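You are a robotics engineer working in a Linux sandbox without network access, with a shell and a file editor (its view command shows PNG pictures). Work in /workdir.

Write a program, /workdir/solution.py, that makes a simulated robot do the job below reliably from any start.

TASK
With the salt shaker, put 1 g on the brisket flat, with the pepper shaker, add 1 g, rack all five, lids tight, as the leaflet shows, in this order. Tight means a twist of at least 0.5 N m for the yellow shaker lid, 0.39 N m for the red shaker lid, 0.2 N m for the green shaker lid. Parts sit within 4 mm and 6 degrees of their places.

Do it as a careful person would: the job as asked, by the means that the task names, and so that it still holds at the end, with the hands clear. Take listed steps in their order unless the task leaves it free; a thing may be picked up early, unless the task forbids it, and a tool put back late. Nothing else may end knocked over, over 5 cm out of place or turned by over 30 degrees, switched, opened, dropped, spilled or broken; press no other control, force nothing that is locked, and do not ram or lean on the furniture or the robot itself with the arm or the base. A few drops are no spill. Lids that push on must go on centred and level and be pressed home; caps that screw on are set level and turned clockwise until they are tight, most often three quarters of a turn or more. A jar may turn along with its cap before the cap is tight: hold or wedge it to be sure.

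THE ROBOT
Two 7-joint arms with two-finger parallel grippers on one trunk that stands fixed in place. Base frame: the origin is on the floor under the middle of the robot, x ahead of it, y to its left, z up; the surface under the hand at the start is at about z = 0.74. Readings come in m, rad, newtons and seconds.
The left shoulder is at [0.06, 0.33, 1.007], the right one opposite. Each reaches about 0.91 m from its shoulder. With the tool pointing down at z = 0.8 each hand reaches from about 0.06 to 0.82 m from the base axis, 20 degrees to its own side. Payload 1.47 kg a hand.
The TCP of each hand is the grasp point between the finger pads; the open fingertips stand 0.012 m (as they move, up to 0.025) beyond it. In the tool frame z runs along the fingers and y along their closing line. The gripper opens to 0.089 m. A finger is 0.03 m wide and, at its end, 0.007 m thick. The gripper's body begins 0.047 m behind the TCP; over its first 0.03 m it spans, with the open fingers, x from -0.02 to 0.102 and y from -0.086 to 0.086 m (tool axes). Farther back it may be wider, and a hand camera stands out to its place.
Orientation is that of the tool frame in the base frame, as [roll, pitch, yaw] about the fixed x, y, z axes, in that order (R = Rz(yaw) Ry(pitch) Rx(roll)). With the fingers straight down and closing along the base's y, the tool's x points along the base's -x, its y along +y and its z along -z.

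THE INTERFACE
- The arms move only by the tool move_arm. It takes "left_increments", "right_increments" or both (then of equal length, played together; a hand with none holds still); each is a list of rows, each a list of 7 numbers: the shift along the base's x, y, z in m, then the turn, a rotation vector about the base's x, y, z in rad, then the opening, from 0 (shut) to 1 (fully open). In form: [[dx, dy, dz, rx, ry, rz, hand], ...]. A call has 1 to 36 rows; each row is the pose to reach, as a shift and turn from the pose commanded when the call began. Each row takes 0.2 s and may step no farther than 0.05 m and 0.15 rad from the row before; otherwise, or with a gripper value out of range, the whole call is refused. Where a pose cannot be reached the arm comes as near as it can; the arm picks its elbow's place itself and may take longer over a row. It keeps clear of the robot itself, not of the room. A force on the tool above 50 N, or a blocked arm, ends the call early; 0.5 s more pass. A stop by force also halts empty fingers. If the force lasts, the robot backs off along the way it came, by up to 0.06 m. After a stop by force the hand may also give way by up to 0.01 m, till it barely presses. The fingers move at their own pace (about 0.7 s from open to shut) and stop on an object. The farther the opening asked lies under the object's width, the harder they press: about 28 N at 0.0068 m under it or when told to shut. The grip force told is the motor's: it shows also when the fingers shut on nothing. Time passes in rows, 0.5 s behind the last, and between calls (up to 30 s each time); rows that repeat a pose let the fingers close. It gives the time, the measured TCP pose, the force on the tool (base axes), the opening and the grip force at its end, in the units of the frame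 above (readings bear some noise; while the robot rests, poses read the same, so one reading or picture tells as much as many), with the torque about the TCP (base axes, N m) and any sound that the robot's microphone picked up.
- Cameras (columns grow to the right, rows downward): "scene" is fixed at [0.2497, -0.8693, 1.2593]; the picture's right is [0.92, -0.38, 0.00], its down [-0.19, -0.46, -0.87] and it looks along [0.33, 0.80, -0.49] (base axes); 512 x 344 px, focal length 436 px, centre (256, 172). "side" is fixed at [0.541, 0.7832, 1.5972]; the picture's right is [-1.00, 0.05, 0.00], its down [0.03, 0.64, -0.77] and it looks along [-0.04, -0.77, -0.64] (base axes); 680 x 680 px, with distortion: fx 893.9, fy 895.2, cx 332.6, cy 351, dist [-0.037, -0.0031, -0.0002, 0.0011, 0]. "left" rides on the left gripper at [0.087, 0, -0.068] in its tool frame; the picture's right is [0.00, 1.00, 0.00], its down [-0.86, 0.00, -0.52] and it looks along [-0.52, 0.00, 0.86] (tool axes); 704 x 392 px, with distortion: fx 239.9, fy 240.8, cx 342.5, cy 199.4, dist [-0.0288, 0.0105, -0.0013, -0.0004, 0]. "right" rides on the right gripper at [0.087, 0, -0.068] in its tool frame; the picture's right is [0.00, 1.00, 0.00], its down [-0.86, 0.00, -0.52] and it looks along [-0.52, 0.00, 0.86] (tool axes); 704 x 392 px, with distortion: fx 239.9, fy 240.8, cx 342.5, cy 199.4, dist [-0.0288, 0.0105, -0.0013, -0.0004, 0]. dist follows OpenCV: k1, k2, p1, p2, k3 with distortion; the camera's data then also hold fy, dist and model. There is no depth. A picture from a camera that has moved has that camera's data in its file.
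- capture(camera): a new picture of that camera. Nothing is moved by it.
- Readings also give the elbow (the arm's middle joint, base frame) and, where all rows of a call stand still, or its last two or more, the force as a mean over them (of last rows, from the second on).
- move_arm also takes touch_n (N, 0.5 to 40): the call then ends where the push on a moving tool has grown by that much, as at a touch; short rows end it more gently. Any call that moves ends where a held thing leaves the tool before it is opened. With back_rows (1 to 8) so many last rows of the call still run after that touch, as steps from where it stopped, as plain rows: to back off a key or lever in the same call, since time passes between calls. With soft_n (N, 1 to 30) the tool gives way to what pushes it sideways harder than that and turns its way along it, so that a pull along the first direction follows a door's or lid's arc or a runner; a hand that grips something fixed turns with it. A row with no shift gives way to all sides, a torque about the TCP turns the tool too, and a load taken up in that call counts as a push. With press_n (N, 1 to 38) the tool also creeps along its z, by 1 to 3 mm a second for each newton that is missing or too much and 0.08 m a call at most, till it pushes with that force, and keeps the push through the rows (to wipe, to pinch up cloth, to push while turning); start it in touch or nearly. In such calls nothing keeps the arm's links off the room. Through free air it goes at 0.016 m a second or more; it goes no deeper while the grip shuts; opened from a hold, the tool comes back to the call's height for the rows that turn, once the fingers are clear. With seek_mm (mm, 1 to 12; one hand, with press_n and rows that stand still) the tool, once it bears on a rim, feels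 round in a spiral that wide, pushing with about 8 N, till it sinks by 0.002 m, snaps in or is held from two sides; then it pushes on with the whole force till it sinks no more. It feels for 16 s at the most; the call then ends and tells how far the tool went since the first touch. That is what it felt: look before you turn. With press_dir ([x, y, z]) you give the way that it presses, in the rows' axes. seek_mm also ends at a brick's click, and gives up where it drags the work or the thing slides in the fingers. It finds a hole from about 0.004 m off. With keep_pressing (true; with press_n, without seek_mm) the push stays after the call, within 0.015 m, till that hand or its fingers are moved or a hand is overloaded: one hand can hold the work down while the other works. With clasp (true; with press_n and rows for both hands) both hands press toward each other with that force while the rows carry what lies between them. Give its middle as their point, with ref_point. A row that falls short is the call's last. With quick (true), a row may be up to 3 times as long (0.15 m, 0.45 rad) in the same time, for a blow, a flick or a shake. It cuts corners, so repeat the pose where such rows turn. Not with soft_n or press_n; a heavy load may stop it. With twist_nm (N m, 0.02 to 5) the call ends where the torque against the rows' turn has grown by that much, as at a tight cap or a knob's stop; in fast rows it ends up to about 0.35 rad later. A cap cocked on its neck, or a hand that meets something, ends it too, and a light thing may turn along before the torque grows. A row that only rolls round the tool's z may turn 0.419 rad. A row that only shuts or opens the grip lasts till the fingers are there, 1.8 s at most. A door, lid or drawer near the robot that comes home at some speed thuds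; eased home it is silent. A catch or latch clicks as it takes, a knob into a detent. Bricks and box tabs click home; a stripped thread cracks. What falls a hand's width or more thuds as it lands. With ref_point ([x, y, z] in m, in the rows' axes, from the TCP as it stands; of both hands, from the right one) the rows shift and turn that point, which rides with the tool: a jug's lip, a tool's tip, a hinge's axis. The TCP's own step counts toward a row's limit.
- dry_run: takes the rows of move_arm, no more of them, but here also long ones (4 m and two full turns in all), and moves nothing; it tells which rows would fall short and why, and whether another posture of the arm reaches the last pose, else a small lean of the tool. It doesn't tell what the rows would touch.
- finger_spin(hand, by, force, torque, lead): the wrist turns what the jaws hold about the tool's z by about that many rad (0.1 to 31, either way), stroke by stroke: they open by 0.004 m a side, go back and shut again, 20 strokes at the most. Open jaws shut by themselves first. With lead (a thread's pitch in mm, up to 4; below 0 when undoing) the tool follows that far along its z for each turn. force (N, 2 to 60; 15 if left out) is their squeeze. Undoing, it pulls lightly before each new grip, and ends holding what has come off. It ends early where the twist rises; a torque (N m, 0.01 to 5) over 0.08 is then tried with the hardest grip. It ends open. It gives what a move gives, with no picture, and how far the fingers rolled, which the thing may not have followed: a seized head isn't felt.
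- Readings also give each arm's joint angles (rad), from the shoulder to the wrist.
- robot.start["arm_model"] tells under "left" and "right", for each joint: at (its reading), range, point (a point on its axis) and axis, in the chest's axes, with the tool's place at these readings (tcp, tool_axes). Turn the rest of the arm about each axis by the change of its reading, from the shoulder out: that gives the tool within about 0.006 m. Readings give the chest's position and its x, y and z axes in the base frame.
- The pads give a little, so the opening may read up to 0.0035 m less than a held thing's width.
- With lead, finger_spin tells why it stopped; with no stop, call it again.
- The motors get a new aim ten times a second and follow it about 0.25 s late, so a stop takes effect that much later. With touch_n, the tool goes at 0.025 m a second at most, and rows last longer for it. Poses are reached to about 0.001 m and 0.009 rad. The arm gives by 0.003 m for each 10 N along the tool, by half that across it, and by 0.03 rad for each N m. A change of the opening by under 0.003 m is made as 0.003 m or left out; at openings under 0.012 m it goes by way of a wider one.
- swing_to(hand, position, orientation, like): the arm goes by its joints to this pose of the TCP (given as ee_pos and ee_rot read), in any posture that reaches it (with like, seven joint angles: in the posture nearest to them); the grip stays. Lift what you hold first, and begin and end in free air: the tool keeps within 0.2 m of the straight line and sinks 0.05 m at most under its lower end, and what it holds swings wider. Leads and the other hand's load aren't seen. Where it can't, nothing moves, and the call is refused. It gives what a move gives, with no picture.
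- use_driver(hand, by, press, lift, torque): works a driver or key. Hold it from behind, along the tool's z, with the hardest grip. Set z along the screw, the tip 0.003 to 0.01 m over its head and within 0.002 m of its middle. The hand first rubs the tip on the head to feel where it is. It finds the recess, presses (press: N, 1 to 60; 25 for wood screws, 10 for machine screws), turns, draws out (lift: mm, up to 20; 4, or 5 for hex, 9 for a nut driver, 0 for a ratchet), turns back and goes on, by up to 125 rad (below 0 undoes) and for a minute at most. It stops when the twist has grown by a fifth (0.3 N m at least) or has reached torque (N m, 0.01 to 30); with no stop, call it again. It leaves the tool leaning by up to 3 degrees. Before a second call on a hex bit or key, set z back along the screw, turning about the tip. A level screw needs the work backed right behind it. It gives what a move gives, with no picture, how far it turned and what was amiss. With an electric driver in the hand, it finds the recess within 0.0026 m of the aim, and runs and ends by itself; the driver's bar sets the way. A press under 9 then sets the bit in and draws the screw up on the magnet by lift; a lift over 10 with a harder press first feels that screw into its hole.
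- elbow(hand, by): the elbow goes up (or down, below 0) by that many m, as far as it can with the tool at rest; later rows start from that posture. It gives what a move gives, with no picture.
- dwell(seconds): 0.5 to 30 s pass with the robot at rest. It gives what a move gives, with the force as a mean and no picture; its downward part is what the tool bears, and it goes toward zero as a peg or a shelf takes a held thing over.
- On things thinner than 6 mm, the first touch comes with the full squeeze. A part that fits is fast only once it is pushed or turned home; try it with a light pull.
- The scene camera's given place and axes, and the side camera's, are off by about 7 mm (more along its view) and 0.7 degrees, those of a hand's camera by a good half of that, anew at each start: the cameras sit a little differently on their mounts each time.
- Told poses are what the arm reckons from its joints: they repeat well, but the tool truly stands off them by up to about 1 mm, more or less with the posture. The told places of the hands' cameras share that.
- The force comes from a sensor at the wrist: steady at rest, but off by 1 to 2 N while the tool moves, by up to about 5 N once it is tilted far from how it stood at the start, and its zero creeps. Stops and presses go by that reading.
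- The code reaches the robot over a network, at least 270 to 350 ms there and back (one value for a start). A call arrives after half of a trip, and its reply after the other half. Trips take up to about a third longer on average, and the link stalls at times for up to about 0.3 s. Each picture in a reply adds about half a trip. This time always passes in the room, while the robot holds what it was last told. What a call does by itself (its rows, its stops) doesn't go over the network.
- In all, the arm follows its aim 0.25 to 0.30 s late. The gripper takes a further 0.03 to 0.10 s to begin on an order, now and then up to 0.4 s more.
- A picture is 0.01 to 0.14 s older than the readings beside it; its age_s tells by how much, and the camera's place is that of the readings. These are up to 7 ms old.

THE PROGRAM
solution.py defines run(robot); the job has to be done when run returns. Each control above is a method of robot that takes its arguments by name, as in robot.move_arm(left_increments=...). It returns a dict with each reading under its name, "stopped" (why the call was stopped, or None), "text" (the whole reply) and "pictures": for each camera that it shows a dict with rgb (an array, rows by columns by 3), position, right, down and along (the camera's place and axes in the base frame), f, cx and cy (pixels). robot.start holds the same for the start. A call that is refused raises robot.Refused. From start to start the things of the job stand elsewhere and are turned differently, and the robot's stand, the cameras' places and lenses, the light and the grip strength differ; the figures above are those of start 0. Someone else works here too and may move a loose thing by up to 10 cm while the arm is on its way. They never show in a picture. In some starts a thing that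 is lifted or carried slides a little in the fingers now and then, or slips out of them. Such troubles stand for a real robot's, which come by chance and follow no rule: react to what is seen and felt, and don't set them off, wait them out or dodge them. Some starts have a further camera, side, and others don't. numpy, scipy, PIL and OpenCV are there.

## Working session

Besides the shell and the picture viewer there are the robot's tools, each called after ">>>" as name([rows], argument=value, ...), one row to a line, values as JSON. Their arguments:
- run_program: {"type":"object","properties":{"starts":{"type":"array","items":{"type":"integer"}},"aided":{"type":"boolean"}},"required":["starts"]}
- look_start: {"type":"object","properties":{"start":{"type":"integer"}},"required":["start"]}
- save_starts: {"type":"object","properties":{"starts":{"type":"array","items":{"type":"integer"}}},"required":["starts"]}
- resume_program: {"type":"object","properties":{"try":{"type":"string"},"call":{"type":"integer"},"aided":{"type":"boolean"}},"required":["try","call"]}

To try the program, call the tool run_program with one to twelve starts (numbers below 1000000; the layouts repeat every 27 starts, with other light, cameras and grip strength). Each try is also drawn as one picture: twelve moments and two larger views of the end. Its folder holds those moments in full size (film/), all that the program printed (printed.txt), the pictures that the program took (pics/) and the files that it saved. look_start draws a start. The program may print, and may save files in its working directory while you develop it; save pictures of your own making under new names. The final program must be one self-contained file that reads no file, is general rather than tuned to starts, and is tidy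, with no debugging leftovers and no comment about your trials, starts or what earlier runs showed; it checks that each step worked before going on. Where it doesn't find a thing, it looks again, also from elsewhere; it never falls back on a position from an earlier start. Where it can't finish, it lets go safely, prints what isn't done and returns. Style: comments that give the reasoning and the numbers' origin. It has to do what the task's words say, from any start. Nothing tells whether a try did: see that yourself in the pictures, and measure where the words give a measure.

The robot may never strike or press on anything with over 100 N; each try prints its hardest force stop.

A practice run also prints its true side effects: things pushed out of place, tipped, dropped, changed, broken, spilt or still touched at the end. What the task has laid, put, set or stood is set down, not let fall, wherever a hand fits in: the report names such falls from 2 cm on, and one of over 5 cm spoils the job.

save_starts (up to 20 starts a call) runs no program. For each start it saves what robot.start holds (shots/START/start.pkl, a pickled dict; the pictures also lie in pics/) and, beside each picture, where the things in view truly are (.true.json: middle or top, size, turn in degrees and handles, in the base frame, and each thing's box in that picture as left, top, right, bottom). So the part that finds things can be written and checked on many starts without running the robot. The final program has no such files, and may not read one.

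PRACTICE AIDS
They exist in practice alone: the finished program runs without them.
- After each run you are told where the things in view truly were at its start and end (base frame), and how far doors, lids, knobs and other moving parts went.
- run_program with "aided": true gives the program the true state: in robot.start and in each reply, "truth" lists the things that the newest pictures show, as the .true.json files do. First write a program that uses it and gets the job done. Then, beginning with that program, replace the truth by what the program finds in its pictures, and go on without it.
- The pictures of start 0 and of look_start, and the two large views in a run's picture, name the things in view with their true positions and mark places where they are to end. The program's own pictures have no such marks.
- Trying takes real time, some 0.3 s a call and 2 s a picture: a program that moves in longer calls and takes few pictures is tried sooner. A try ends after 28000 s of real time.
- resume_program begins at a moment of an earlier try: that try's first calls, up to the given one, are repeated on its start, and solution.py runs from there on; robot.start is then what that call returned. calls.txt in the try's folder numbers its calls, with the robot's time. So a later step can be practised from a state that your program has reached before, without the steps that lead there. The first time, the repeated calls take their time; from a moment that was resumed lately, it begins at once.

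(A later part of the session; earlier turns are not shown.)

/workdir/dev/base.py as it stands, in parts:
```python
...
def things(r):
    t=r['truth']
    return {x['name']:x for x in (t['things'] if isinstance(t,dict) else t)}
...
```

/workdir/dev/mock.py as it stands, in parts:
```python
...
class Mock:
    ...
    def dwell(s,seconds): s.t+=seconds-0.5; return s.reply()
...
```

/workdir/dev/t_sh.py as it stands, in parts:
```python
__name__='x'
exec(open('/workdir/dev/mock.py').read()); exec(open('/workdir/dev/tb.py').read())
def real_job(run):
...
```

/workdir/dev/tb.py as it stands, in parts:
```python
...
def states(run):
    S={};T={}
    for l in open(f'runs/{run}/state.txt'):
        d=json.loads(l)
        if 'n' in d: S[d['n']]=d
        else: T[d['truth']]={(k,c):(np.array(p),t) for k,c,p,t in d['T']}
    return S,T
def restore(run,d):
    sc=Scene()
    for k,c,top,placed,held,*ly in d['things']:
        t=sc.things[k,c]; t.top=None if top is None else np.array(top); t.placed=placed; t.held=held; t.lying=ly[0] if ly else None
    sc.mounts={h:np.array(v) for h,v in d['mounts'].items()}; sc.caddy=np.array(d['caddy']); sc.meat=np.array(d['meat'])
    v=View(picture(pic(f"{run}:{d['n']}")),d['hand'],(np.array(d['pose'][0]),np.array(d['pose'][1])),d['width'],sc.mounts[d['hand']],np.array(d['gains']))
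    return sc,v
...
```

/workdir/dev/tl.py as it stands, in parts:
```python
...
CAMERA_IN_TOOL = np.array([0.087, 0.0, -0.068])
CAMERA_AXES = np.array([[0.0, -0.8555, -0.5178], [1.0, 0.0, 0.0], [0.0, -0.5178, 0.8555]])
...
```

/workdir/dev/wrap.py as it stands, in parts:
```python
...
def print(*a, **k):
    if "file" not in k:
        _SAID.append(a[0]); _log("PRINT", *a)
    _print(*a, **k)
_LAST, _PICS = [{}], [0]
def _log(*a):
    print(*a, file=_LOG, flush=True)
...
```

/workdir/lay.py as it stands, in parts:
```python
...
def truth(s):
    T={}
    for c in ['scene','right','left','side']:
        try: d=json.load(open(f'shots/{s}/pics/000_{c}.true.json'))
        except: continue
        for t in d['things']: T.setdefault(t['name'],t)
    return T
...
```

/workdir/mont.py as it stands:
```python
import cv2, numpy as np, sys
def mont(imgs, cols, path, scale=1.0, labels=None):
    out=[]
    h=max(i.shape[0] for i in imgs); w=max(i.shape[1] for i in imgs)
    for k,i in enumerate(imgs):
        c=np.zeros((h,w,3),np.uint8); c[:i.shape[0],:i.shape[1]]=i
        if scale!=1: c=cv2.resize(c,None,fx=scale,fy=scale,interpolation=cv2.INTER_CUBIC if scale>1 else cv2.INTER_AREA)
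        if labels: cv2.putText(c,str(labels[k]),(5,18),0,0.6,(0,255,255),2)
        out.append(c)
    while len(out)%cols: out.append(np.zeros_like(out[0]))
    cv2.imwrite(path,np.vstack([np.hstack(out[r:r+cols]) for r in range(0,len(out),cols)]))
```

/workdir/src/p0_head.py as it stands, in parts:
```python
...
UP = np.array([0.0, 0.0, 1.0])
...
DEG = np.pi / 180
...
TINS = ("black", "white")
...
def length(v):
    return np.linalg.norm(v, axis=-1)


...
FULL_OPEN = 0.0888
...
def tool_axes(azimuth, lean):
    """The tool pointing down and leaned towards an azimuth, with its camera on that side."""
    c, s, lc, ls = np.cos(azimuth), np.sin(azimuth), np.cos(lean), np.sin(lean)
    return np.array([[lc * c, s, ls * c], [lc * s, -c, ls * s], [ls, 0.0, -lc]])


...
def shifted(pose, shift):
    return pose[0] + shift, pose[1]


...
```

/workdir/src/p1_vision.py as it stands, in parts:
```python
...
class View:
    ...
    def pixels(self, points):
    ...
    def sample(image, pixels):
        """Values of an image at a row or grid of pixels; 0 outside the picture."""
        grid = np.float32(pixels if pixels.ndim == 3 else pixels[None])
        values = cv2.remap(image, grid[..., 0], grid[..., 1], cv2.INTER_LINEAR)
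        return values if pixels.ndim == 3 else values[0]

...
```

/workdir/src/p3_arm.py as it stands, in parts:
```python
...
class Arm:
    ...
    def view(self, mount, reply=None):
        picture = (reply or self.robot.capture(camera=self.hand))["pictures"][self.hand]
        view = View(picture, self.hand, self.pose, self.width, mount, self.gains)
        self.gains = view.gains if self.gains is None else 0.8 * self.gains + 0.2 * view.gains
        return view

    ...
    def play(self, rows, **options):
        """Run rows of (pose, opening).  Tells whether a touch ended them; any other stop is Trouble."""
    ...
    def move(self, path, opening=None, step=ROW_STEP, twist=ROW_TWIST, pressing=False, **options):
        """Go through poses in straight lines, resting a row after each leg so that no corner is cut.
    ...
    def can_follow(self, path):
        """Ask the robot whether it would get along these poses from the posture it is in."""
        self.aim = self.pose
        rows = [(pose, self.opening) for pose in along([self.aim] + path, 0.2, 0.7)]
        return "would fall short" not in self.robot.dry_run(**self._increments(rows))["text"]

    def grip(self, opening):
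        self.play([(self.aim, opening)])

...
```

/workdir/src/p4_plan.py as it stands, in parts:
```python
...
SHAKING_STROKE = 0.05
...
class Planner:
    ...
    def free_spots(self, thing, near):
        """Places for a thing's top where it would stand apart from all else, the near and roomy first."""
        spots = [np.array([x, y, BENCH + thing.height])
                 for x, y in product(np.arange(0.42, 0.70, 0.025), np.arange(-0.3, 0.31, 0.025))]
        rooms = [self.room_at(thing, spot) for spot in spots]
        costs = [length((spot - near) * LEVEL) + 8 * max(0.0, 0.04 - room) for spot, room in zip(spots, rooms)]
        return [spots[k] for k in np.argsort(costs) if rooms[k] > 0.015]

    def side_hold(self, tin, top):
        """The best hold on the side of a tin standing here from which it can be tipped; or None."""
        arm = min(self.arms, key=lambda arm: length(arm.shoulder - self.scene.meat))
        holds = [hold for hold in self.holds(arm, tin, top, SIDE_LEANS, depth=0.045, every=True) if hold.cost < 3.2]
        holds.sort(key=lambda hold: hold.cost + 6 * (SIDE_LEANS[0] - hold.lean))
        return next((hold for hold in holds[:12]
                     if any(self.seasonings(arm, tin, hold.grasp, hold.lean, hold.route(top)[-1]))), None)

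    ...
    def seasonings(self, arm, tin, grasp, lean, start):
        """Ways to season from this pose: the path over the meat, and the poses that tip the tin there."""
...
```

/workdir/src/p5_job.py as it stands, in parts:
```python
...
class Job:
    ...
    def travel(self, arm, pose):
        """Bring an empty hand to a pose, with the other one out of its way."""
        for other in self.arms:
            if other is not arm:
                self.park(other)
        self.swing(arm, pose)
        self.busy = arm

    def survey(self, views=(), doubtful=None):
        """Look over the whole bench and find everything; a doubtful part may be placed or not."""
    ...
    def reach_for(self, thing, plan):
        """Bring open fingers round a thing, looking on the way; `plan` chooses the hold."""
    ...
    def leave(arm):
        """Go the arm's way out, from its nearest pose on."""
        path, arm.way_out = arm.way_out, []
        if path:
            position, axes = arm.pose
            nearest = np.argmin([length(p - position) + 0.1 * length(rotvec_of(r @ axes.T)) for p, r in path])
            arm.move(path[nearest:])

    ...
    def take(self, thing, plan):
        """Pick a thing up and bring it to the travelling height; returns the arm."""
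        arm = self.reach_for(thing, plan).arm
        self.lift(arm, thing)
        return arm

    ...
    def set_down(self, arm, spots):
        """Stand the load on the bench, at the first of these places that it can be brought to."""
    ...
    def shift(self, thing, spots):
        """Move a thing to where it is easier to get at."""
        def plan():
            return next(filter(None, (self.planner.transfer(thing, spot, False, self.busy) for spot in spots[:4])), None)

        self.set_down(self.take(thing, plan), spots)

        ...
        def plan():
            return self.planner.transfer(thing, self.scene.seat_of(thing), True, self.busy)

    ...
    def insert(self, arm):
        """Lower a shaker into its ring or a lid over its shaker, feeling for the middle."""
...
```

View /workdir/v/a.png

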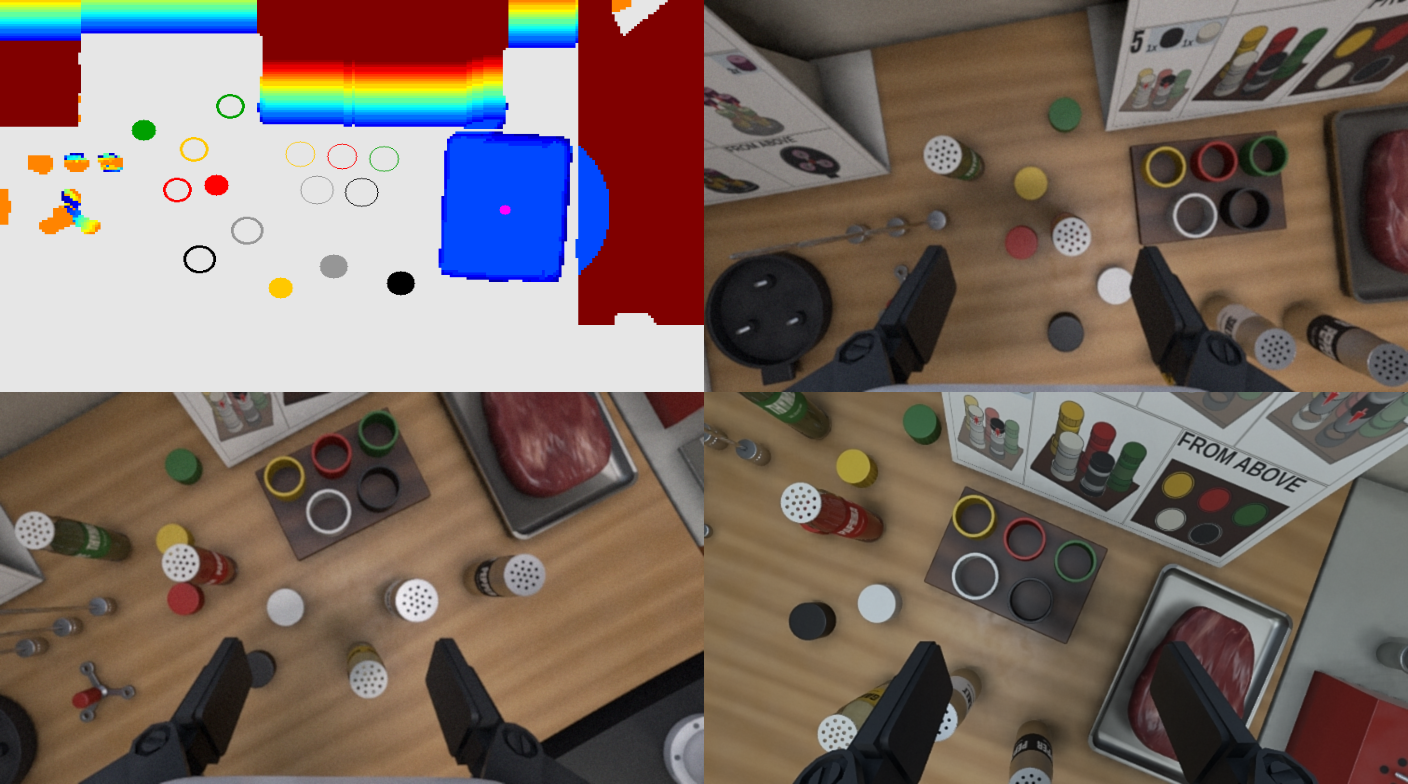

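```bash
cd /workdir; for s in 83 103; do grep -n -B9 -A3 "^! " runs/026_start$s/log.txt | cut -c1-210 | head -14; grep take_in runs/026_start$s/log.txt | cut -c1-260; done; ls runs/026_start83/ runs/026_start83/film
```

```text
102-  54 capture right #16
103-  look  gr.l[-2,0,1] re.l[-2,-0,0] ye.l[-2,0,1] bl.l[-1,0,1] gr.r[-1,1,0] re.r[-1,1,0] ye.r[-2,1,0] bl.r[-2,1,0] wh.r[-2,0,0] wh.s[-1,0,0]  cpu 0.2
104-  55 move r n4 t123.1 p[466.0,-147.7,851.2] F[-0.2,-0.6,0.1] M[0.04,0.01,0.08] w64.4    
105-  56 capture right #17
106-  look  gr.l[-2,-0,1] re.l[-2,-1,0] wh.l[-2,-1,1] gr.r[-1,1,0] re.r[-2,1,0] ye.r[-3,1,0] bl.r[-2,1,0] wh.r[-2,0,0] ye.s[-2,0,-0] wh.s[-1,-0,0]  cpu 0.3
107-  57 move r n13 t127.4 p[464.9,-148.0,793.3] F[-0.1,-0.3,0.2] M[0.02,0.03,0.04] w64.4 {'touch_n': 4}   
108-< reach_for Hold(right lean 65 az -21 ret 0.0 cost 0.39) cpu 1.1
109-  58 move r n1 t129.4 p[464.9,-148.0,793.5] F[-0.1,-0.3,0.2] M[0.01,0.03,0.04] w50.4    
110-  59 move r n7 t131.7 p[465.5,-147.6,964.5] F[-0.2,-1.0,-0.2] M[0.04,-0.02,0.1] w0.0  stopped in row 7 (right hand): the held thing left the tool; the commanded pose is now the measured one  
111:! take: the salt shaker slipped out of the fingers
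112-PRINT Trouble: the salt shaker slipped out of the fingers
113-> clear_hands t132
114-> survey t132
  take_in missing [] cpu 14.2 {'thyme shaker': '[406.0,91.0,840.0]', 'paprika shaker': '[859.0,158.0,840.0]', 'garlic shaker': '[540.0,-62.0,840.0]', 'pepper shaker': '[436.0,-10.0,835.0]', 'salt shaker': '[495.0,-147.0,835.0]', 'green lid': '[680.0,12.0,757.0
  take_in missing [] cpu 12.2 {'thyme shaker': '[406.0,91.0,840.0]', 'paprika shaker': '[858.0,158.0,840.0]', 'garlic shaker': '[540.0,-62.0,840.0]', 'pepper shaker': '[436.0,-10.0,835.0]', 'salt shaker': '[461.0,-182.0,835.0]', 'green lid': '[680.0,12.0,757.0
219-  125 capture right #31
220-  look  ye.l[0,-1,0] bl.l[-0,-1,1] wh.l[0,-1,0] re.r[-0,-1,0] ye.r[-0,-1,0] bl.r[0,-1,0] wh.r[0,-1,-0] gr.s[0,-1,-0] re.s[0,-1,-0] ye.s[-0,-1,-0] wh.s[-0,-1,0]  cpu 0.2
221-  126 move r n4 t286.4 p[494.4,53.9,879.9] F[0.7,0.0,-0.1] M[-0.01,0.09,0.02] w57.9    
222-  127 capture right #32
223-  look  bl.l[-0,-1,1] wh.l[0,-1,0] re.r[-0,-1,0] ye.r[-0,-1,0] bl.r[-0,-0,0] wh.r[0,-1,-0] re.s[0,-1,-0] ye.s[-0,-1,-0]  cpu 0.2
224-  128 move r n12 t290.3 p[495.1,53.6,829.1] F[0.6,-0.3,-0.3] M[0.05,0.07,0.03] w57.9 {'touch_n': 4}   
225-< reach_for Hold(right lean 15 az 41 ret 0.0 cost 0.00) cpu 2.2
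226-  129 move r n1 t292.1 p[495.2,53.7,829.4] F[0.5,-0.3,-0.1] M[0.05,0.07,0.03] w42.9    
227-  130 move r n7 t293.8 p[494.8,53.7,915.5] F[0.5,-0.3,-0.5] M[0.06,0.04,0.02] w0.0  stopped in row 5 (right hand): the held thing left the tool; the commanded pose is now the measured one  
228:! take: the paprika shaker slipped out of the fingers
229-PRINT Trouble: the paprika shaker slipped out of the fingers
230-> clear_hands t294
231-> survey t294
  take_in missing [] cpu 14.7 {'thyme shaker': '[427.0,-21.0,840.0]', 'paprika shaker': '[496.0,55.0,840.0]', 'garlic shaker': '[393.0,145.0,840.0]', 'pepper shaker': '[525.0,-139.0,835.0]', 'salt shaker': '[520.0,-51.0,835.0]', 'green lid': '[774.0,133.0,757.
  take_in missing [] cpu 10.5 {'thyme shaker': '[719.0,-138.0,852.0]', 'paprika shaker': '[496.0,52.0,840.0]', 'garlic shaker': '[393.0,145.0,840.0]', 'pepper shaker': '[525.0,-139.0,835.0]', 'salt shaker': '[425.0,-124.0,835.0]', 'green lid': '[774.0,133.0,75
runs/026_start83/:
calls.txt
film
film.png
log.txt
pics
printed.txt
solution.py
state.txt

runs/026_start83/film:
00_0s.png
01_34s.png
02_99s.png
03_127s.png
04_182s.png
05_275s.png
06_385s.png
07_536s.png
08_739s.png
09_864s.png
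10_1010s.png
11_1138s.png
```

View /workdir/runs/026_start83/film.png

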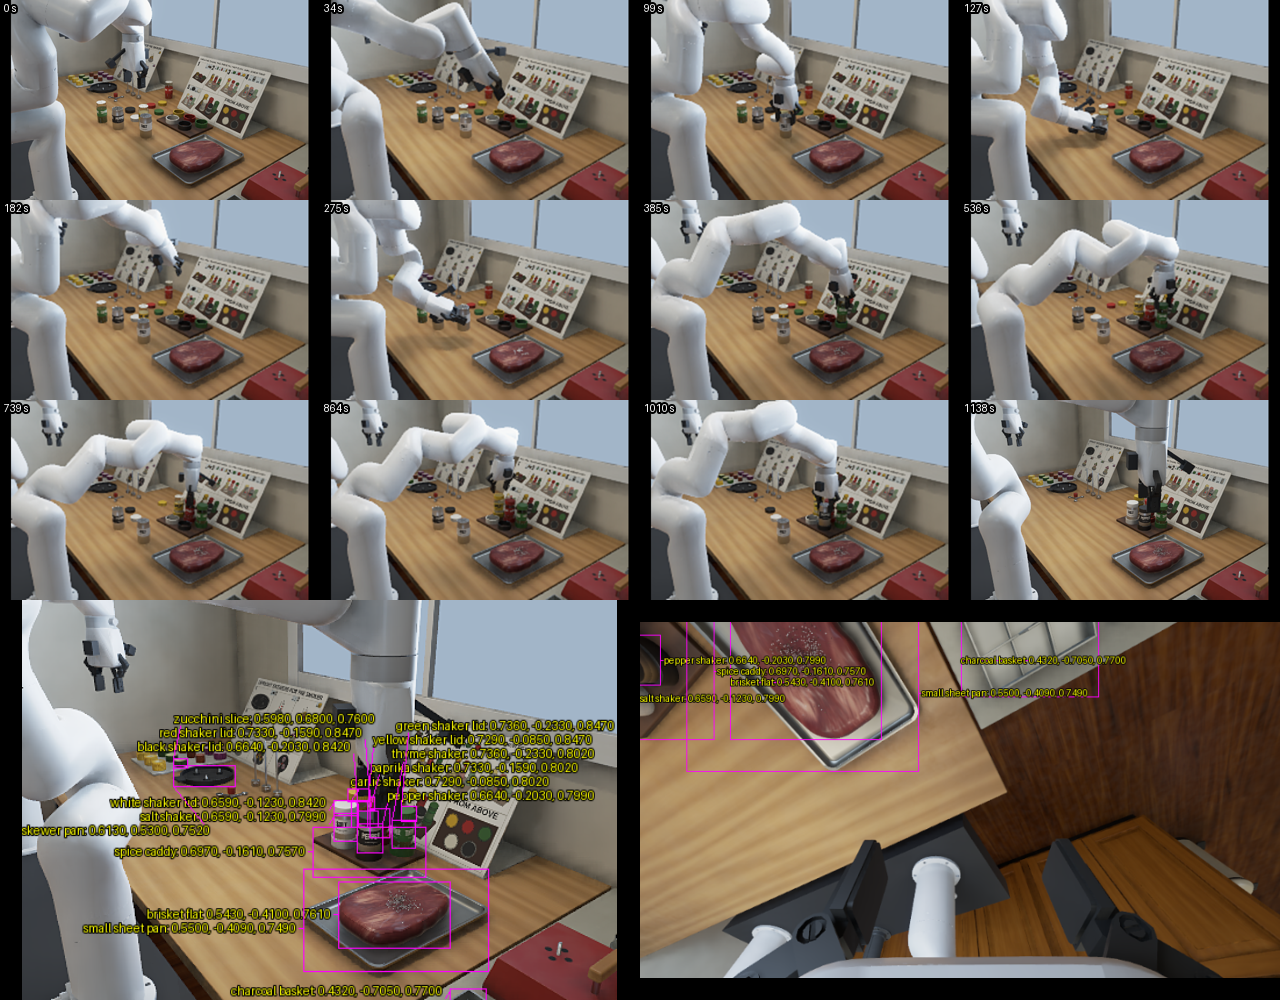

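```bash
cd /workdir; cat > dev/t_sp.py <<'E'
exec(open('/workdir/dev/tb.py').read())
ims=[]
for d in sorted(glob.glob(f'runs/{sys.argv[1]}_*')):
    run=d.split('/')[1]; S,T=states(run); best=None
    if len(S)<80: continue
    for n,s in S.items():
        if n<45: continue
        P=np.array(s['pose'][0]); R=np.array(s['pose'][1]); cam=P+R@CAMERA_IN_TOOL; loc=(np.array(s['meat'])-cam)@(R@CAMERA_AXES)
        if loc[2]>0 and abs(loc[0]/loc[2])<1.1 and -0.65<loc[1]/loc[2]<0.1:
            c=length(loc)**2/(cam[2]-0.78)*(loc[2]/length(loc))
            if best is None or c<best[0]: best=(c,n)
    if not best: continue
    sc,v=restore(run,S[best[1]]); u=np.arange(-0.08,0.08,0.0004); X,Y=np.meshgrid(-u,-u,indexing='ij')
    im=np.uint8(np.clip(v.sample(v.rgb,v.pixels(np.dstack([X,Y,0*X])+sc.meat)),0,255))[...,::-1].copy()
    cv2.putText(im,run,(5,15),0,0.5,(0,255,255)); ims.append(im)
ims=(ims+[ims[0]*0]*12)[:12]
cv2.imwrite('v/a.png',np.vstack([np.hstack(ims[i:i+4]) for i in (0,4,8)]))
E
python3 dev/t_sp.py 026
```

```text
(no output)
```

View /workdir/v/a.png

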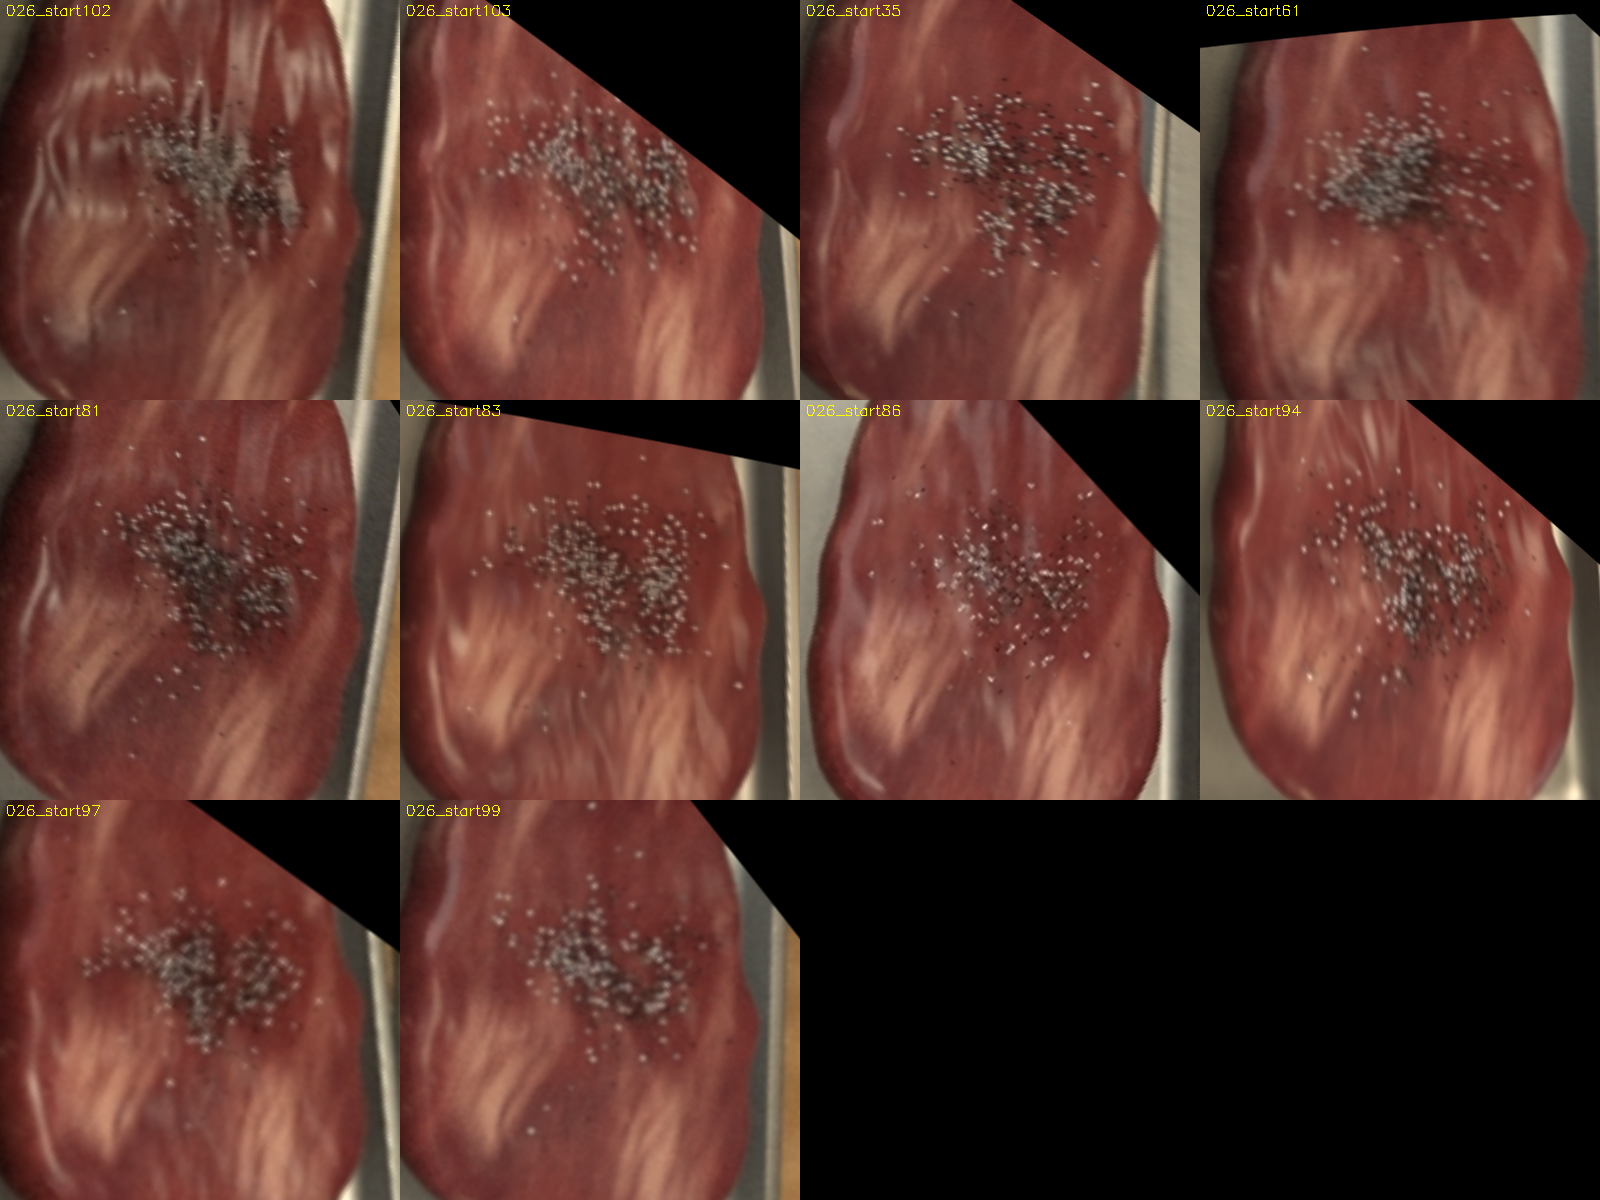

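```bash
cd /workdir; for s in 35 61 81 83 86 94 97 99 102 103; do echo "== $s $(grep -E '^< reach_for.*lean (55|65)' runs/026_start$s/log.txt | cut -d' ' -f5 | tr '\n' ' ')"; grep -B1 quick runs/026_start$s/log.txt | grep -v '^--' | awk '{print $4,$5,$6}' | tr '\n' ' '; echo; done; ls dev runs | tr '\n' ' '
```

```text
== 35 65 65 
n4 t115.2 p[588.7,-450.8,920.2] n24 t121.0 p[588.6,-450.7,919.7] n4 t181.3 p[588.5,-450.8,919.0] n24 t187.1 p[588.3,-450.6,919.6] n20 t192.0 p[588.3,-450.8,919.7] 
== 61 55 65 
n4 t156.0 p[662.9,-543.8,919.7] n24 t161.6 p[662.9,-544.0,918.7] n4 t221.7 p[662.8,-543.7,919.3] n24 t227.4 p[662.9,-543.9,919.0] n20 t232.2 p[663.2,-543.5,919.3] 
== 81 55 65 
n4 t117.6 p[568.2,-541.1,920.0] n24 t123.3 p[567.7,-541.9,920.9] n4 t187.2 p[566.8,-542.3,919.9] n24 t192.9 p[566.9,-542.9,919.4] n20 t197.8 p[567.1,-542.8,919.7] 
== 83 65 65 55 
n4 t255.2 p[562.1,-459.9,918.9] n24 t260.9 p[561.4,-459.9,920.0] n4 t324.3 p[561.9,-458.8,920.1] n24 t329.9 p[561.5,-459.4,920.1] n20 t334.9 p[561.9,-459.3,919.7] 
== 86 65 65 
n4 t155.2 p[686.8,-438.2,920.2] n24 t161.0 p[686.7,-438.6,920.4] n4 t219.6 p[686.7,-439.4,919.6] n24 t225.5 p[686.3,-439.8,920.0] n20 t231.3 p[687.2,-439.3,920.0] 
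== 94 65 65 
n4 t112.6 p[632.1,-522.0,920.0] n24 t118.2 p[631.9,-521.7,919.8] n4 t228.3 p[631.5,-521.9,919.8] n24 t234.0 p[631.3,-522.8,919.9] n20 t238.9 p[631.4,-522.4,919.1] 
== 97 65 65 
n4 t111.3 p[685.7,-452.1,920.2] n24 t117.0 p[685.4,-452.3,919.4] n4 t173.6 p[685.1,-452.2,919.4] n24 t179.2 p[685.2,-453.2,919.3] n20 t184.1 p[685.3,-453.2,919.2] 
== 99 65 55 
n4 t109.9 p[662.9,-382.0,919.4] n24 t115.6 p[662.3,-382.2,919.9] n4 t213.4 p[663.3,-383.2,919.2] n24 t219.1 p[663.5,-383.6,919.2] n20 t224.0 p[663.0,-383.4,919.6] 
== 102 65 55 
n4 t115.1 p[572.3,-444.1,920.1] n24 t120.9 p[571.5,-444.2,919.5] n4 t228.6 p[572.2,-443.5,920.4] n24 t234.2 p[572.2,-444.0,919.5] n20 t239.1 p[572.4,-444.2,920.0] 
== 103 55 55 
n4 t148.1 p[586.7,-394.3,920.0] n24 t153.8 p[586.7,-394.3,920.1] n4 t209.0 p[586.9,-394.4,920.2] n24 t214.6 p[586.3,-394.3,920.3] n20 t219.6 p[586.7,-394.8,919.8] 
dev: allmock.sh base.py e1.py e2.py e3.py e4.py e5.py e6.py e7.py ed.py g1.py k1.py lg.sh lib5.py m_drop.py m_keys.py m_lay.py mock.py mounts.pkl pv.py stat.py t_9.py t_bl.py t_br.py t_cal.py t_d.py t_fs.py t_h.py t_ik.py t_ld.py t_ld2.py t_ld3.py t_ly.py t_ly2.py t_m1.py t_meat.py t_meat2.py t_meat3.py t_meat4.py t_ms.py t_ov.py t_p.py t_rt.py t_sc.py t_sh.py t_sh2.py t_sh3.py t_sp.py t_st.py t_tip.py t_vis.py t_w.py tb.py tl.py vis0.py wrap.py  runs: 003_start1 004_start0 005_start0 006_start0 007_start0 008_start0 009_start0 010_start0 010_start14 010_start2 010_start5 011_start14 012_start14 013_start14 015_start0 015_start122 015_start14 015_start16 015_start41 015_start68 015_start95 016_start14 017_start14 018_start14 019_start14 020_start1 020_start10 020_start3 020_start4 020_start6 020_start7 020_start8 020_start9 021_start1 022_start27 022_start29 022_start32 022_start41 023_start28 023_start30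 023_start31 023_start33 023_start34 023_start35 023_start37 023_start38 023_start39 023_start41 023_start42 023_start47 024_start54 024_start56 024_start57 024_start58 024_start60 024_start61 024_start64 024_start66 025_start55 025_start59 025_start62 025_start63 025_start65 025_start67 026_start100 026_start102 026_start103 026_start35 026_start61 026_start81 026_start83 026_start86 026_start94 026_start97 026_start98 026_start99 
```

```bash
cd /workdir; for d in runs/01[1-9]_*; do echo "== $d $(wc -l < $d/printed.txt)"; done | tr '\n' ' '; echo; diff <(cat runs/015_start0/solution.py | tail -60) /dev/null | cut -c3-170 | tail -50; head -20 runs/015_start14/printed.txt | cut -c1-200
```

```text
== runs/011_start14 0 == runs/012_start14 0 == runs/013_start14 0 == runs/015_start0 0 == runs/015_start122 23 == runs/015_start14 0 == runs/015_start16 0 == runs/015_start41 0 == runs/015_start68 0 == runs/015_start95 0 == runs/016_start14 0 == runs/017_start14 0 == runs/018_start14 0 == runs/019_start14 2 
    p0,R0=b.pose(h); piv=np.array([j[0],j[1],0.85]); z=p0[2]
    about(b,h,piv,DN,-span/2,rstep=0.4 if span>2.5 else 0.14); base=b.cmd[h]
    for k in range(strokes):
        b.go(h,[base[0][0],base[0][1],z-0.005],hold=2,tag='press'); hit=False
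        for part in range(2):
            rr=about(b,h,piv,DN,span/2,rstep=0.2 if span>2.5 else 0.14,shift=(0,0,-0.003*span/2/6.28),twist_nm=0.08,hold=0); state(b,c)
            if rr['stopped']: hit=True; break
        z=b.pose(h)[0][2]
        b.go(h,[b.cmd[h][0][0],b.cmd[h][0][1],z],tag='ease'); b.grip(h,0.06)
        a=rotvec(base[1]@b.cmd[h][1].T)@DN
        if a>0.3: a-=2*np.pi
        for part in range(2): about(b,h,piv,DN,a/2,rstep=0.4 if span>2.5 else 0.14)
        b.go(h,[base[0][0],base[0][1],z],base[1]); b.grip(h,0)
        if hit: break
    return z
def wedge(b,h,c,j,T,z,press,mode,lst):
    foot=np.array([j[0],j[1],0.757]); d=np.array(T['spice caddy']['centre'])-j; d[2]=0; d/=np.linalg.norm(d); log('dir',d)
    p,R=b.cmd[h]; turned=0
    for amt in lst:
        tilt=rot(np.cross([0,0,1],d)*amt/0.105); ax=tilt@DN
        def pose(a):
            S=rot(DN*a); pj=np.array([j[0],j[1],0]); pp=pj+S@(p-pj)
            if mode=='tilt': return foot+tilt@(pp-foot)+ax*press,tilt@S@R,0
            return pp+d*amt+DN*press,S@R,0
        b.go(h,*pose(turned)[:2],step=0.005,rstep=0.04,hold=3,tag=f'wedge {amt}'); state(b,c)
        rr=b.rows(h,[pose(turned+0.05*(i+1)) for i in range(8)]+[pose(turned+0.4)]*2,'twist',twist_nm=0.6); state(b,c); turned+=0.4
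        if rr['stopped'] or np.hypot(*rr[h+'_ft_force'][:2])>13: break
    b.cap('side')
    b.go(h,p,rot(DN*(turned-0.1))@R,step=0.005,rstep=0.04,hold=2,tag='upright'); b.grip(h,0.06); state(b,c); b.by(h,[0,0,0.08]); state(b,c); b.cap(h)
def run(robot):
    b=Bot(robot); T=things(robot.start); key=round(robot.start['left_ee_pos'][0],3); h='left'
    if key==0.514: return season(b,T,'salt shaker')
    if key==0.503: return season(b,T,'pepper shaker')
    sw(b,'right',[0.35,-0.55,1.05],leaned(0,r(10)))
    if key in(0.489,0.438):
        R=down(r(-40)); j=rack(b,T,h,'red',R); z=rundown(b,h,'red',j,5.0,4)
        wedge(b,h,'red',j,T,z,0.012,'tilt' if key==0.489 else 'shift',[0,0.004,0.007,0.009,0.011,0.013,0.015,0.017,0.019,0.021,0.024])
    if key==0.346:
        R=leaned(r(-25),r(20)); j=rack(b,T,h,'red',R,leaned(r(-40),r(20))); z=rundown(b,h,'red',j,2.2,8)
        wedge(b,h,'red',j,T,z,0.02,'tilt',[0,0.006,0.010,0.013,0.016,0.019])
    if key==0.437:
        R=down(r(-40)); j=rack(b,T,h,'red',R); z=rundown(b,h,'red',j,5.0,4)
        wedge(b,h,'red',j,T,z,0.025,'tilt',[0,0.004,0.007,0.009,0.011,0.013,0.015,0.017,0.019,0.021,0.024])
    if key==0.427:
        for c,R,R2 in (('black',down(r(-30)),leaned(r(-40),r(0))),('white',leaned(r(-50),r(18)),leaned(r(-40),r(18)))):
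            j=rack(b,T,h,c,R,R2); p=b.cmd[h][0].copy()
            for dz in (0.006,0.012,0.018,0.024,0.030,0.036):
                rr=b.go(h,p-[0,0,dz],step=0.002,hold=3,tag='push'); state(b,c)
                if 'click' in rr['text']: break
            b.go(h,b.pose(h)[0],hold=2); b.by(h,[0,0,0.004],hold=3,tag='pull'); state(b,c); b.grip(h,0.066); b.by(h,[0,0,0.1]); state(b,c); b.cap(h)
```

```bash
cd /workdir; sed -n '/^def season/,/^def [a-rt-z]/p' runs/015_start0/solution.py | cut -c1-220; ls runs/015_start0 runs/015_start0/pics | head -40 | tr '\n' ' '; for d in 006 007 008 009; do grep -c . runs/${d}_start0/log.txt; done; grep -iE "weigh|mass" runs/015_start0/log.txt runs/015_start1[46]/log.txt | head -30 | cut -c1-200
```

```text
def season(b,T,name):
    h='right'; c=np.array(T[name]['centre']); br=np.array(T['brisket flat']['centre'])
    R=side(r(50),r(25)); p=np.array([c[0],c[1],0.79]); pre=p-0.08*R[:,2]+[0,0,0.1]
    q,e=b.kin[h].ik(pre,R,[0.5,0.2,0,2.3,1.2,0.5,0],200); b.swing(h,pre,R,q)
    b.go(h,p-0.08*R[:,2]); b.go(h,p,step=0.02); b.grip(h,0); b.cap(h)
    weigh2(b,h,p,14)
    b.by(h,[0,0,0.14]); b.cap(h)
    R2=side(0,r(10)); over=np.array([br[0]+0.05,br[1],0.92]); look=np.array([br[0]-0.13,br[1],0.90])
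    def peek(): b.go(h,look,side(0,r(25))); b.cap(h); b.go(h,over,R2)
    b.go(h,over,R2); peek()
    def shake(n):
        b.roll(h,np.pi if b.q(h)[6]<0 else -np.pi); p1,R1=b.cmd[h]; done=0
        while done<n and time.time()-T0<1500:
            k=min(8,n-done); b.rows(h,([(p1+[0,0,0.05],R1,0)]*2+[(p1,R1,0)]*2)*k,quick=True,tag='shake'); done+=k
            log('shakes',done,'wall',int(time.time()-T0))
        b.roll(h,-np.pi)
    shake(0); peek(); shake(2); peek(); shake(88); peek()
    b.go(h,p+[0,0,0.14],R); b.go(h,p+[0,0,0.01]); b.go(h,p-[0,0,0.005],step=0.003,touch_n=3); b.grip(h,0.06); b.go(h,p); b.grip(h,0)
    weigh2(b,h,p,14)
def about(b,h,piv,axis,a,rstep=0.14,shift=(0,0,0),tag='turn',**kw):
runs/015_start0: calls.txt film film.png log.txt pics printed.txt solution.py  runs/015_start0/pics: 000_left.json 000_left.png 000_right.json 000_right.png 000_scene.json 000_scene.png 000_side.json 000_side.png 006_right.json 006_right.png 113_right.json 113_right.png 116_right.json 116_right.png 125_right.json 125_right.png 134_right.json 134_right.png 158_right.json 158_right.png runs/015_start0/log.txt:weights [1.78, 1.86, 1.81, 1.74, 1.74, 1.76, 1.74, 1.84, 1.78, 1.78, 1.77, 1.86, 1.91, 1.8] mean 1.7979 se 0.014 wall 211
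runs/015_start0/log.txt:weights [1.56, 1.74, 1.61, 1.65, 1.65, 1.66, 1.67, 1.58, 1.6, 1.64, 1.64, 1.68, 1.55, 1.61] mean 1.6314 se 0.0136 wall 4803
runs/015_start16/log.txt:weights [1.09, 1.05, 1.13, 1.09, 0.98, 1.04, 1.02, 1.11, 1.11, 1.08, 1.12, 1.07, 0.99, 1.16] mean 1.0743 se 0.0141 wall 220
runs/015_start16/log.txt:weights [0.92, 0.98, 1.01, 0.96, 1.0, 0.91, 0.95, 0.98, 0.93, 1.05, 1.03, 0.98, 1.03, 0.99] mean 0.98 se 0.0114 wall 2483grep: runs/006_start0/log.txt: No such file or directory
grep: runs/007_start0/log.txt: No such file or directory
grep: runs/008_start0/log.txt: No such file or directory
grep: runs/009_start0/log.txt: No such file or directory
```

```bash
cd /workdir; sed -n '/^def weigh2/,/^def [a-v]/p' runs/015_start0/solution.py | cut -c1-220; ls runs/015_start16/pics | grep png | tr '\n' ' '; python3 - <<'E'
import cv2,numpy as np,glob
ims=[]
for r in ('015_start0','015_start16'):
    fs=sorted(glob.glob(f'/workdir/runs/{r}/pics/1*_right.png'))
    ims.append(np.hstack([cv2.resize(cv2.imread(f)[20:260,200:500],None,fx=2,fy=2,interpolation=cv2.INTER_CUBIC) for f in fs[-3:]]))
cv2.imwrite('/workdir/v/a.png',np.vstack(ims))
E
grep -n "dwell" runs/015_start0/log.txt | head -5
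```

```text
def weigh2(b,h,p,n):
    show=b.show; b.show=lambda *a:None; out=[]
    for k in range(n):
        b.go(h,p+[0,0,0.002],step=0.02,hold=2)
        b.dwell(h,1.5); f1=b.last[h+'_mean force']
        b.grip(h,0.06); b.dwell(h,1.5); f0=b.last[h+'_mean force']
        out.append(f0[2]-f1[2]); b.go(h,p); b.grip(h,0)
    b.show=show; log('weights',np.round(out,2).tolist(),'mean',round(np.mean(out),4),'se',round(np.std(out)/np.sqrt(n-1),4),'wall',int(time.time()-T0))
def season(b,T,name):
000_left.png 000_right.png 000_scene.png 000_side.png 006_right.png 117_right.png 120_right.png 128_right.png 138_right.png 162_right.png 
```

View /workdir/v/a.png

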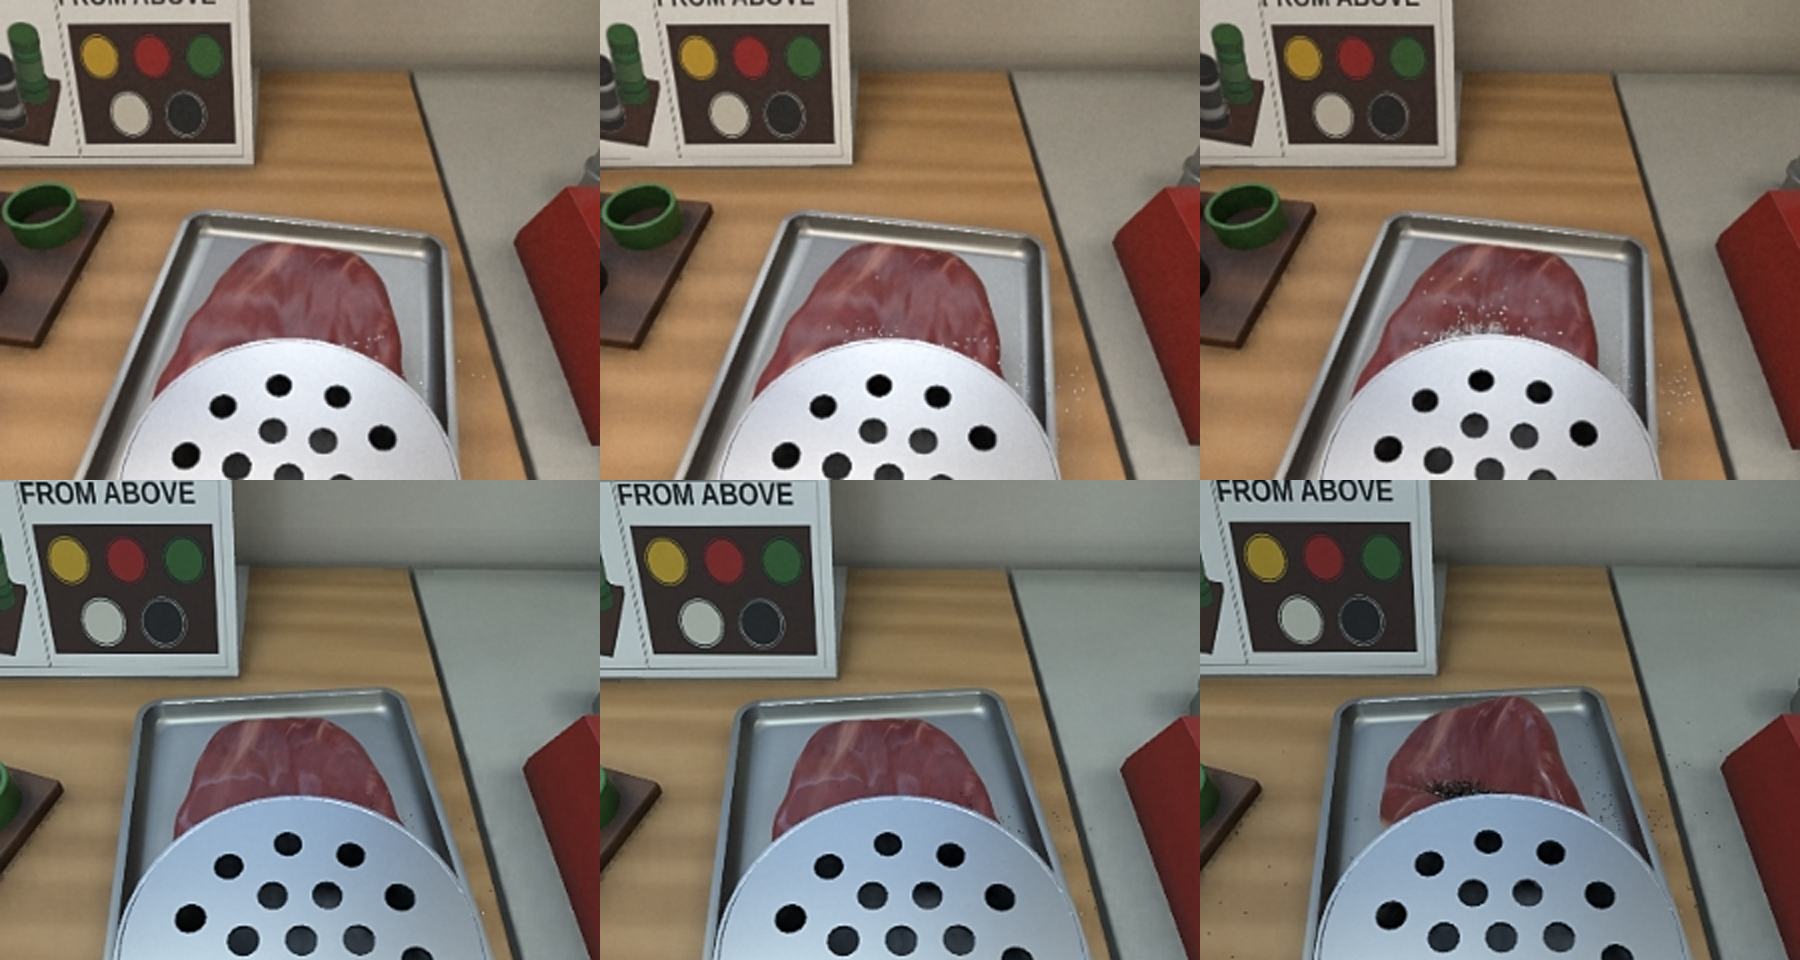

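```bash
cd /workdir; grep shakes runs/015_start0/log.txt | tr '\n' ';'; cat > dev/m_dose.py <<'E'
def _main(job):
    job.survey([arm.view(job.scene.mounts[arm.hand], job.robot.start) for arm in job.arms])
    sc, pl, robot = job.scene, job.planner, job.robot
    T0 = _time.time()
    easy = [c for c in TINS if pl.side_hold(sc.things["shaker", c], sc.things["shaker", c].top)]
    key = int(round(job.robot.start["left_ee_pos"][0] * 1e4))
    colour = _WHICH.get(min(_WHICH, key=lambda k: length(np.array(k) - sc.caddy[:2])))
    tin = sc.things["shaker", colour]
    _log("DOSE colour", colour)
    def weigh(n):
        if not pl.side_hold(tin, tin.top):
            job.shift(tin, [spot for spot in pl.free_spots(tin, tin.top)[:30] if pl.side_hold(tin, spot)])
        hold = job.reach_for(tin, lambda: pl.side_hold(tin, tin.top)); arm = hold.arm
        low = arm.aim; out = []
        def mean():
            return robot.dwell(seconds=5.0)[arm.hand + "_mean force"][2]
        last = mean()
        for k in range(n):
            arm.play([(low, 0.06)] * 2); arm.grip(0.0)
            arm.play([(shifted(low, 0.002 * UP), 0.0)] * 3)
            f1 = mean()
            arm.grip(0.06)
            f0 = mean()
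            out.append((f0 + last) / 2 - f1 if k else f0 - f1); last = f0
        _log("DOSE weights", np.round(out, 3).tolist(), "mean", round(np.mean(out), 4), "se", round(np.std(out) / np.sqrt(n - 1), 4), "wall", int(_time.time() - T0))
        job.leave(arm)
        return arm
    def closeups(arm):
        for dx, dy in ((-0.06, 0), (0.0, 0), (0.06, 0)):
            axes = tool_axes(0.0, 31 * DEG)
            pose = (sc.meat + (dx - 0.02, dy, 0.135) - axes @ np.array([0.087, 0, -0.068]), axes)
            if dx < 0:
                job.travel(arm, shifted(pose, 0.15 * UP))
            arm.move([pose], FULL_OPEN); arm.move([pose]); arm.view(sc.mounts[arm.hand]); _log("DOSE closeup", _PICS[0])
        arm.move([shifted(pose, 0.16 * UP)])
    def shake(groups):
        arm = job.take(tin, lambda: pl.side_hold(tin, tin.top)); place = tin.stood
        plans = pl.seasonings(arm, tin, arm.grasp, arm.lean, arm.pose)
        path, poses = next((plan for plan in plans if arm.can_follow(plan[0] + plan[1][::3])), (None, None))
        arm.move(path); arm.way_out = poses[::-1]
        arm.play([(pose, 0.0) for pose in poses + poses[-1:]])
        for dx, count in groups:
            at = shifted(poses[-1], (dx, 0, 0))
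            if dx:
                arm.move([at], 0.0, step=0.01)
            arm.play(([(shifted(at, SHAKING_STROKE * UP), 0.0)] * 2 + [(at, 0.0)] * 2) * count, quick=True)
            _log("DOSE strokes", count, "wall", int(_time.time() - T0))
        if dx:
            arm.move([poses[-1]], 0.0, step=0.01)
        job.leave(arm); job.set_down(arm, [place] + pl.free_spots(tin, place))
        return arm
    arm = weigh(14)
    closeups(arm)
    shake([(-0.055, 2), (0.05, 2)] if colour == "white" else [(-0.055, 3), (0.05, 3)])
    closeups(arm)
    shake([(0, 6)] * (7 if colour == "white" else 12))
    weigh(14)
E
python3 - <<'E'
import sys; sys.path.insert(0,'/workdir')
from lay import truth
starts=[108,110,113,116,117,121,124,125,126,127,129,131]
W={tuple(truth(s%27)['spice caddy']['centre'][:2]):('white','black')[i%2] for i,s in enumerate(starts)}
print(W,len(W))
open('/workdir/dev/m_dose2.py','w').write(f'_WHICH = {W}\n'+open('/workdir/dev/m_dose.py').read())
E
```

```text
shakes 2 wall 281;shakes 8 wall 356;shakes 16 wall 415;shakes 24 wall 485;shakes 32 wall 573;shakes 40 wall 706;shakes 48 wall 803;shakes 56 wall 913;shakes 64 wall 1031;shakes 72 wall 1158;shakes 80 wall 1286;shakes 88 wall 1460;{(0.682, -0.221): 'white', (0.699, -0.162): 'black', (0.728, -0.114): 'white', (0.694, -0.107): 'black', (0.693, -0.052): 'white', (0.661, -0.199): 'black', (0.69, -0.114): 'white', (0.69, -0.164): 'black', (0.677, -0.083): 'white', (0.677, -0.163): 'black', (0.698, -0.11): 'white', (0.691, -0.169): 'black'} 12
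```

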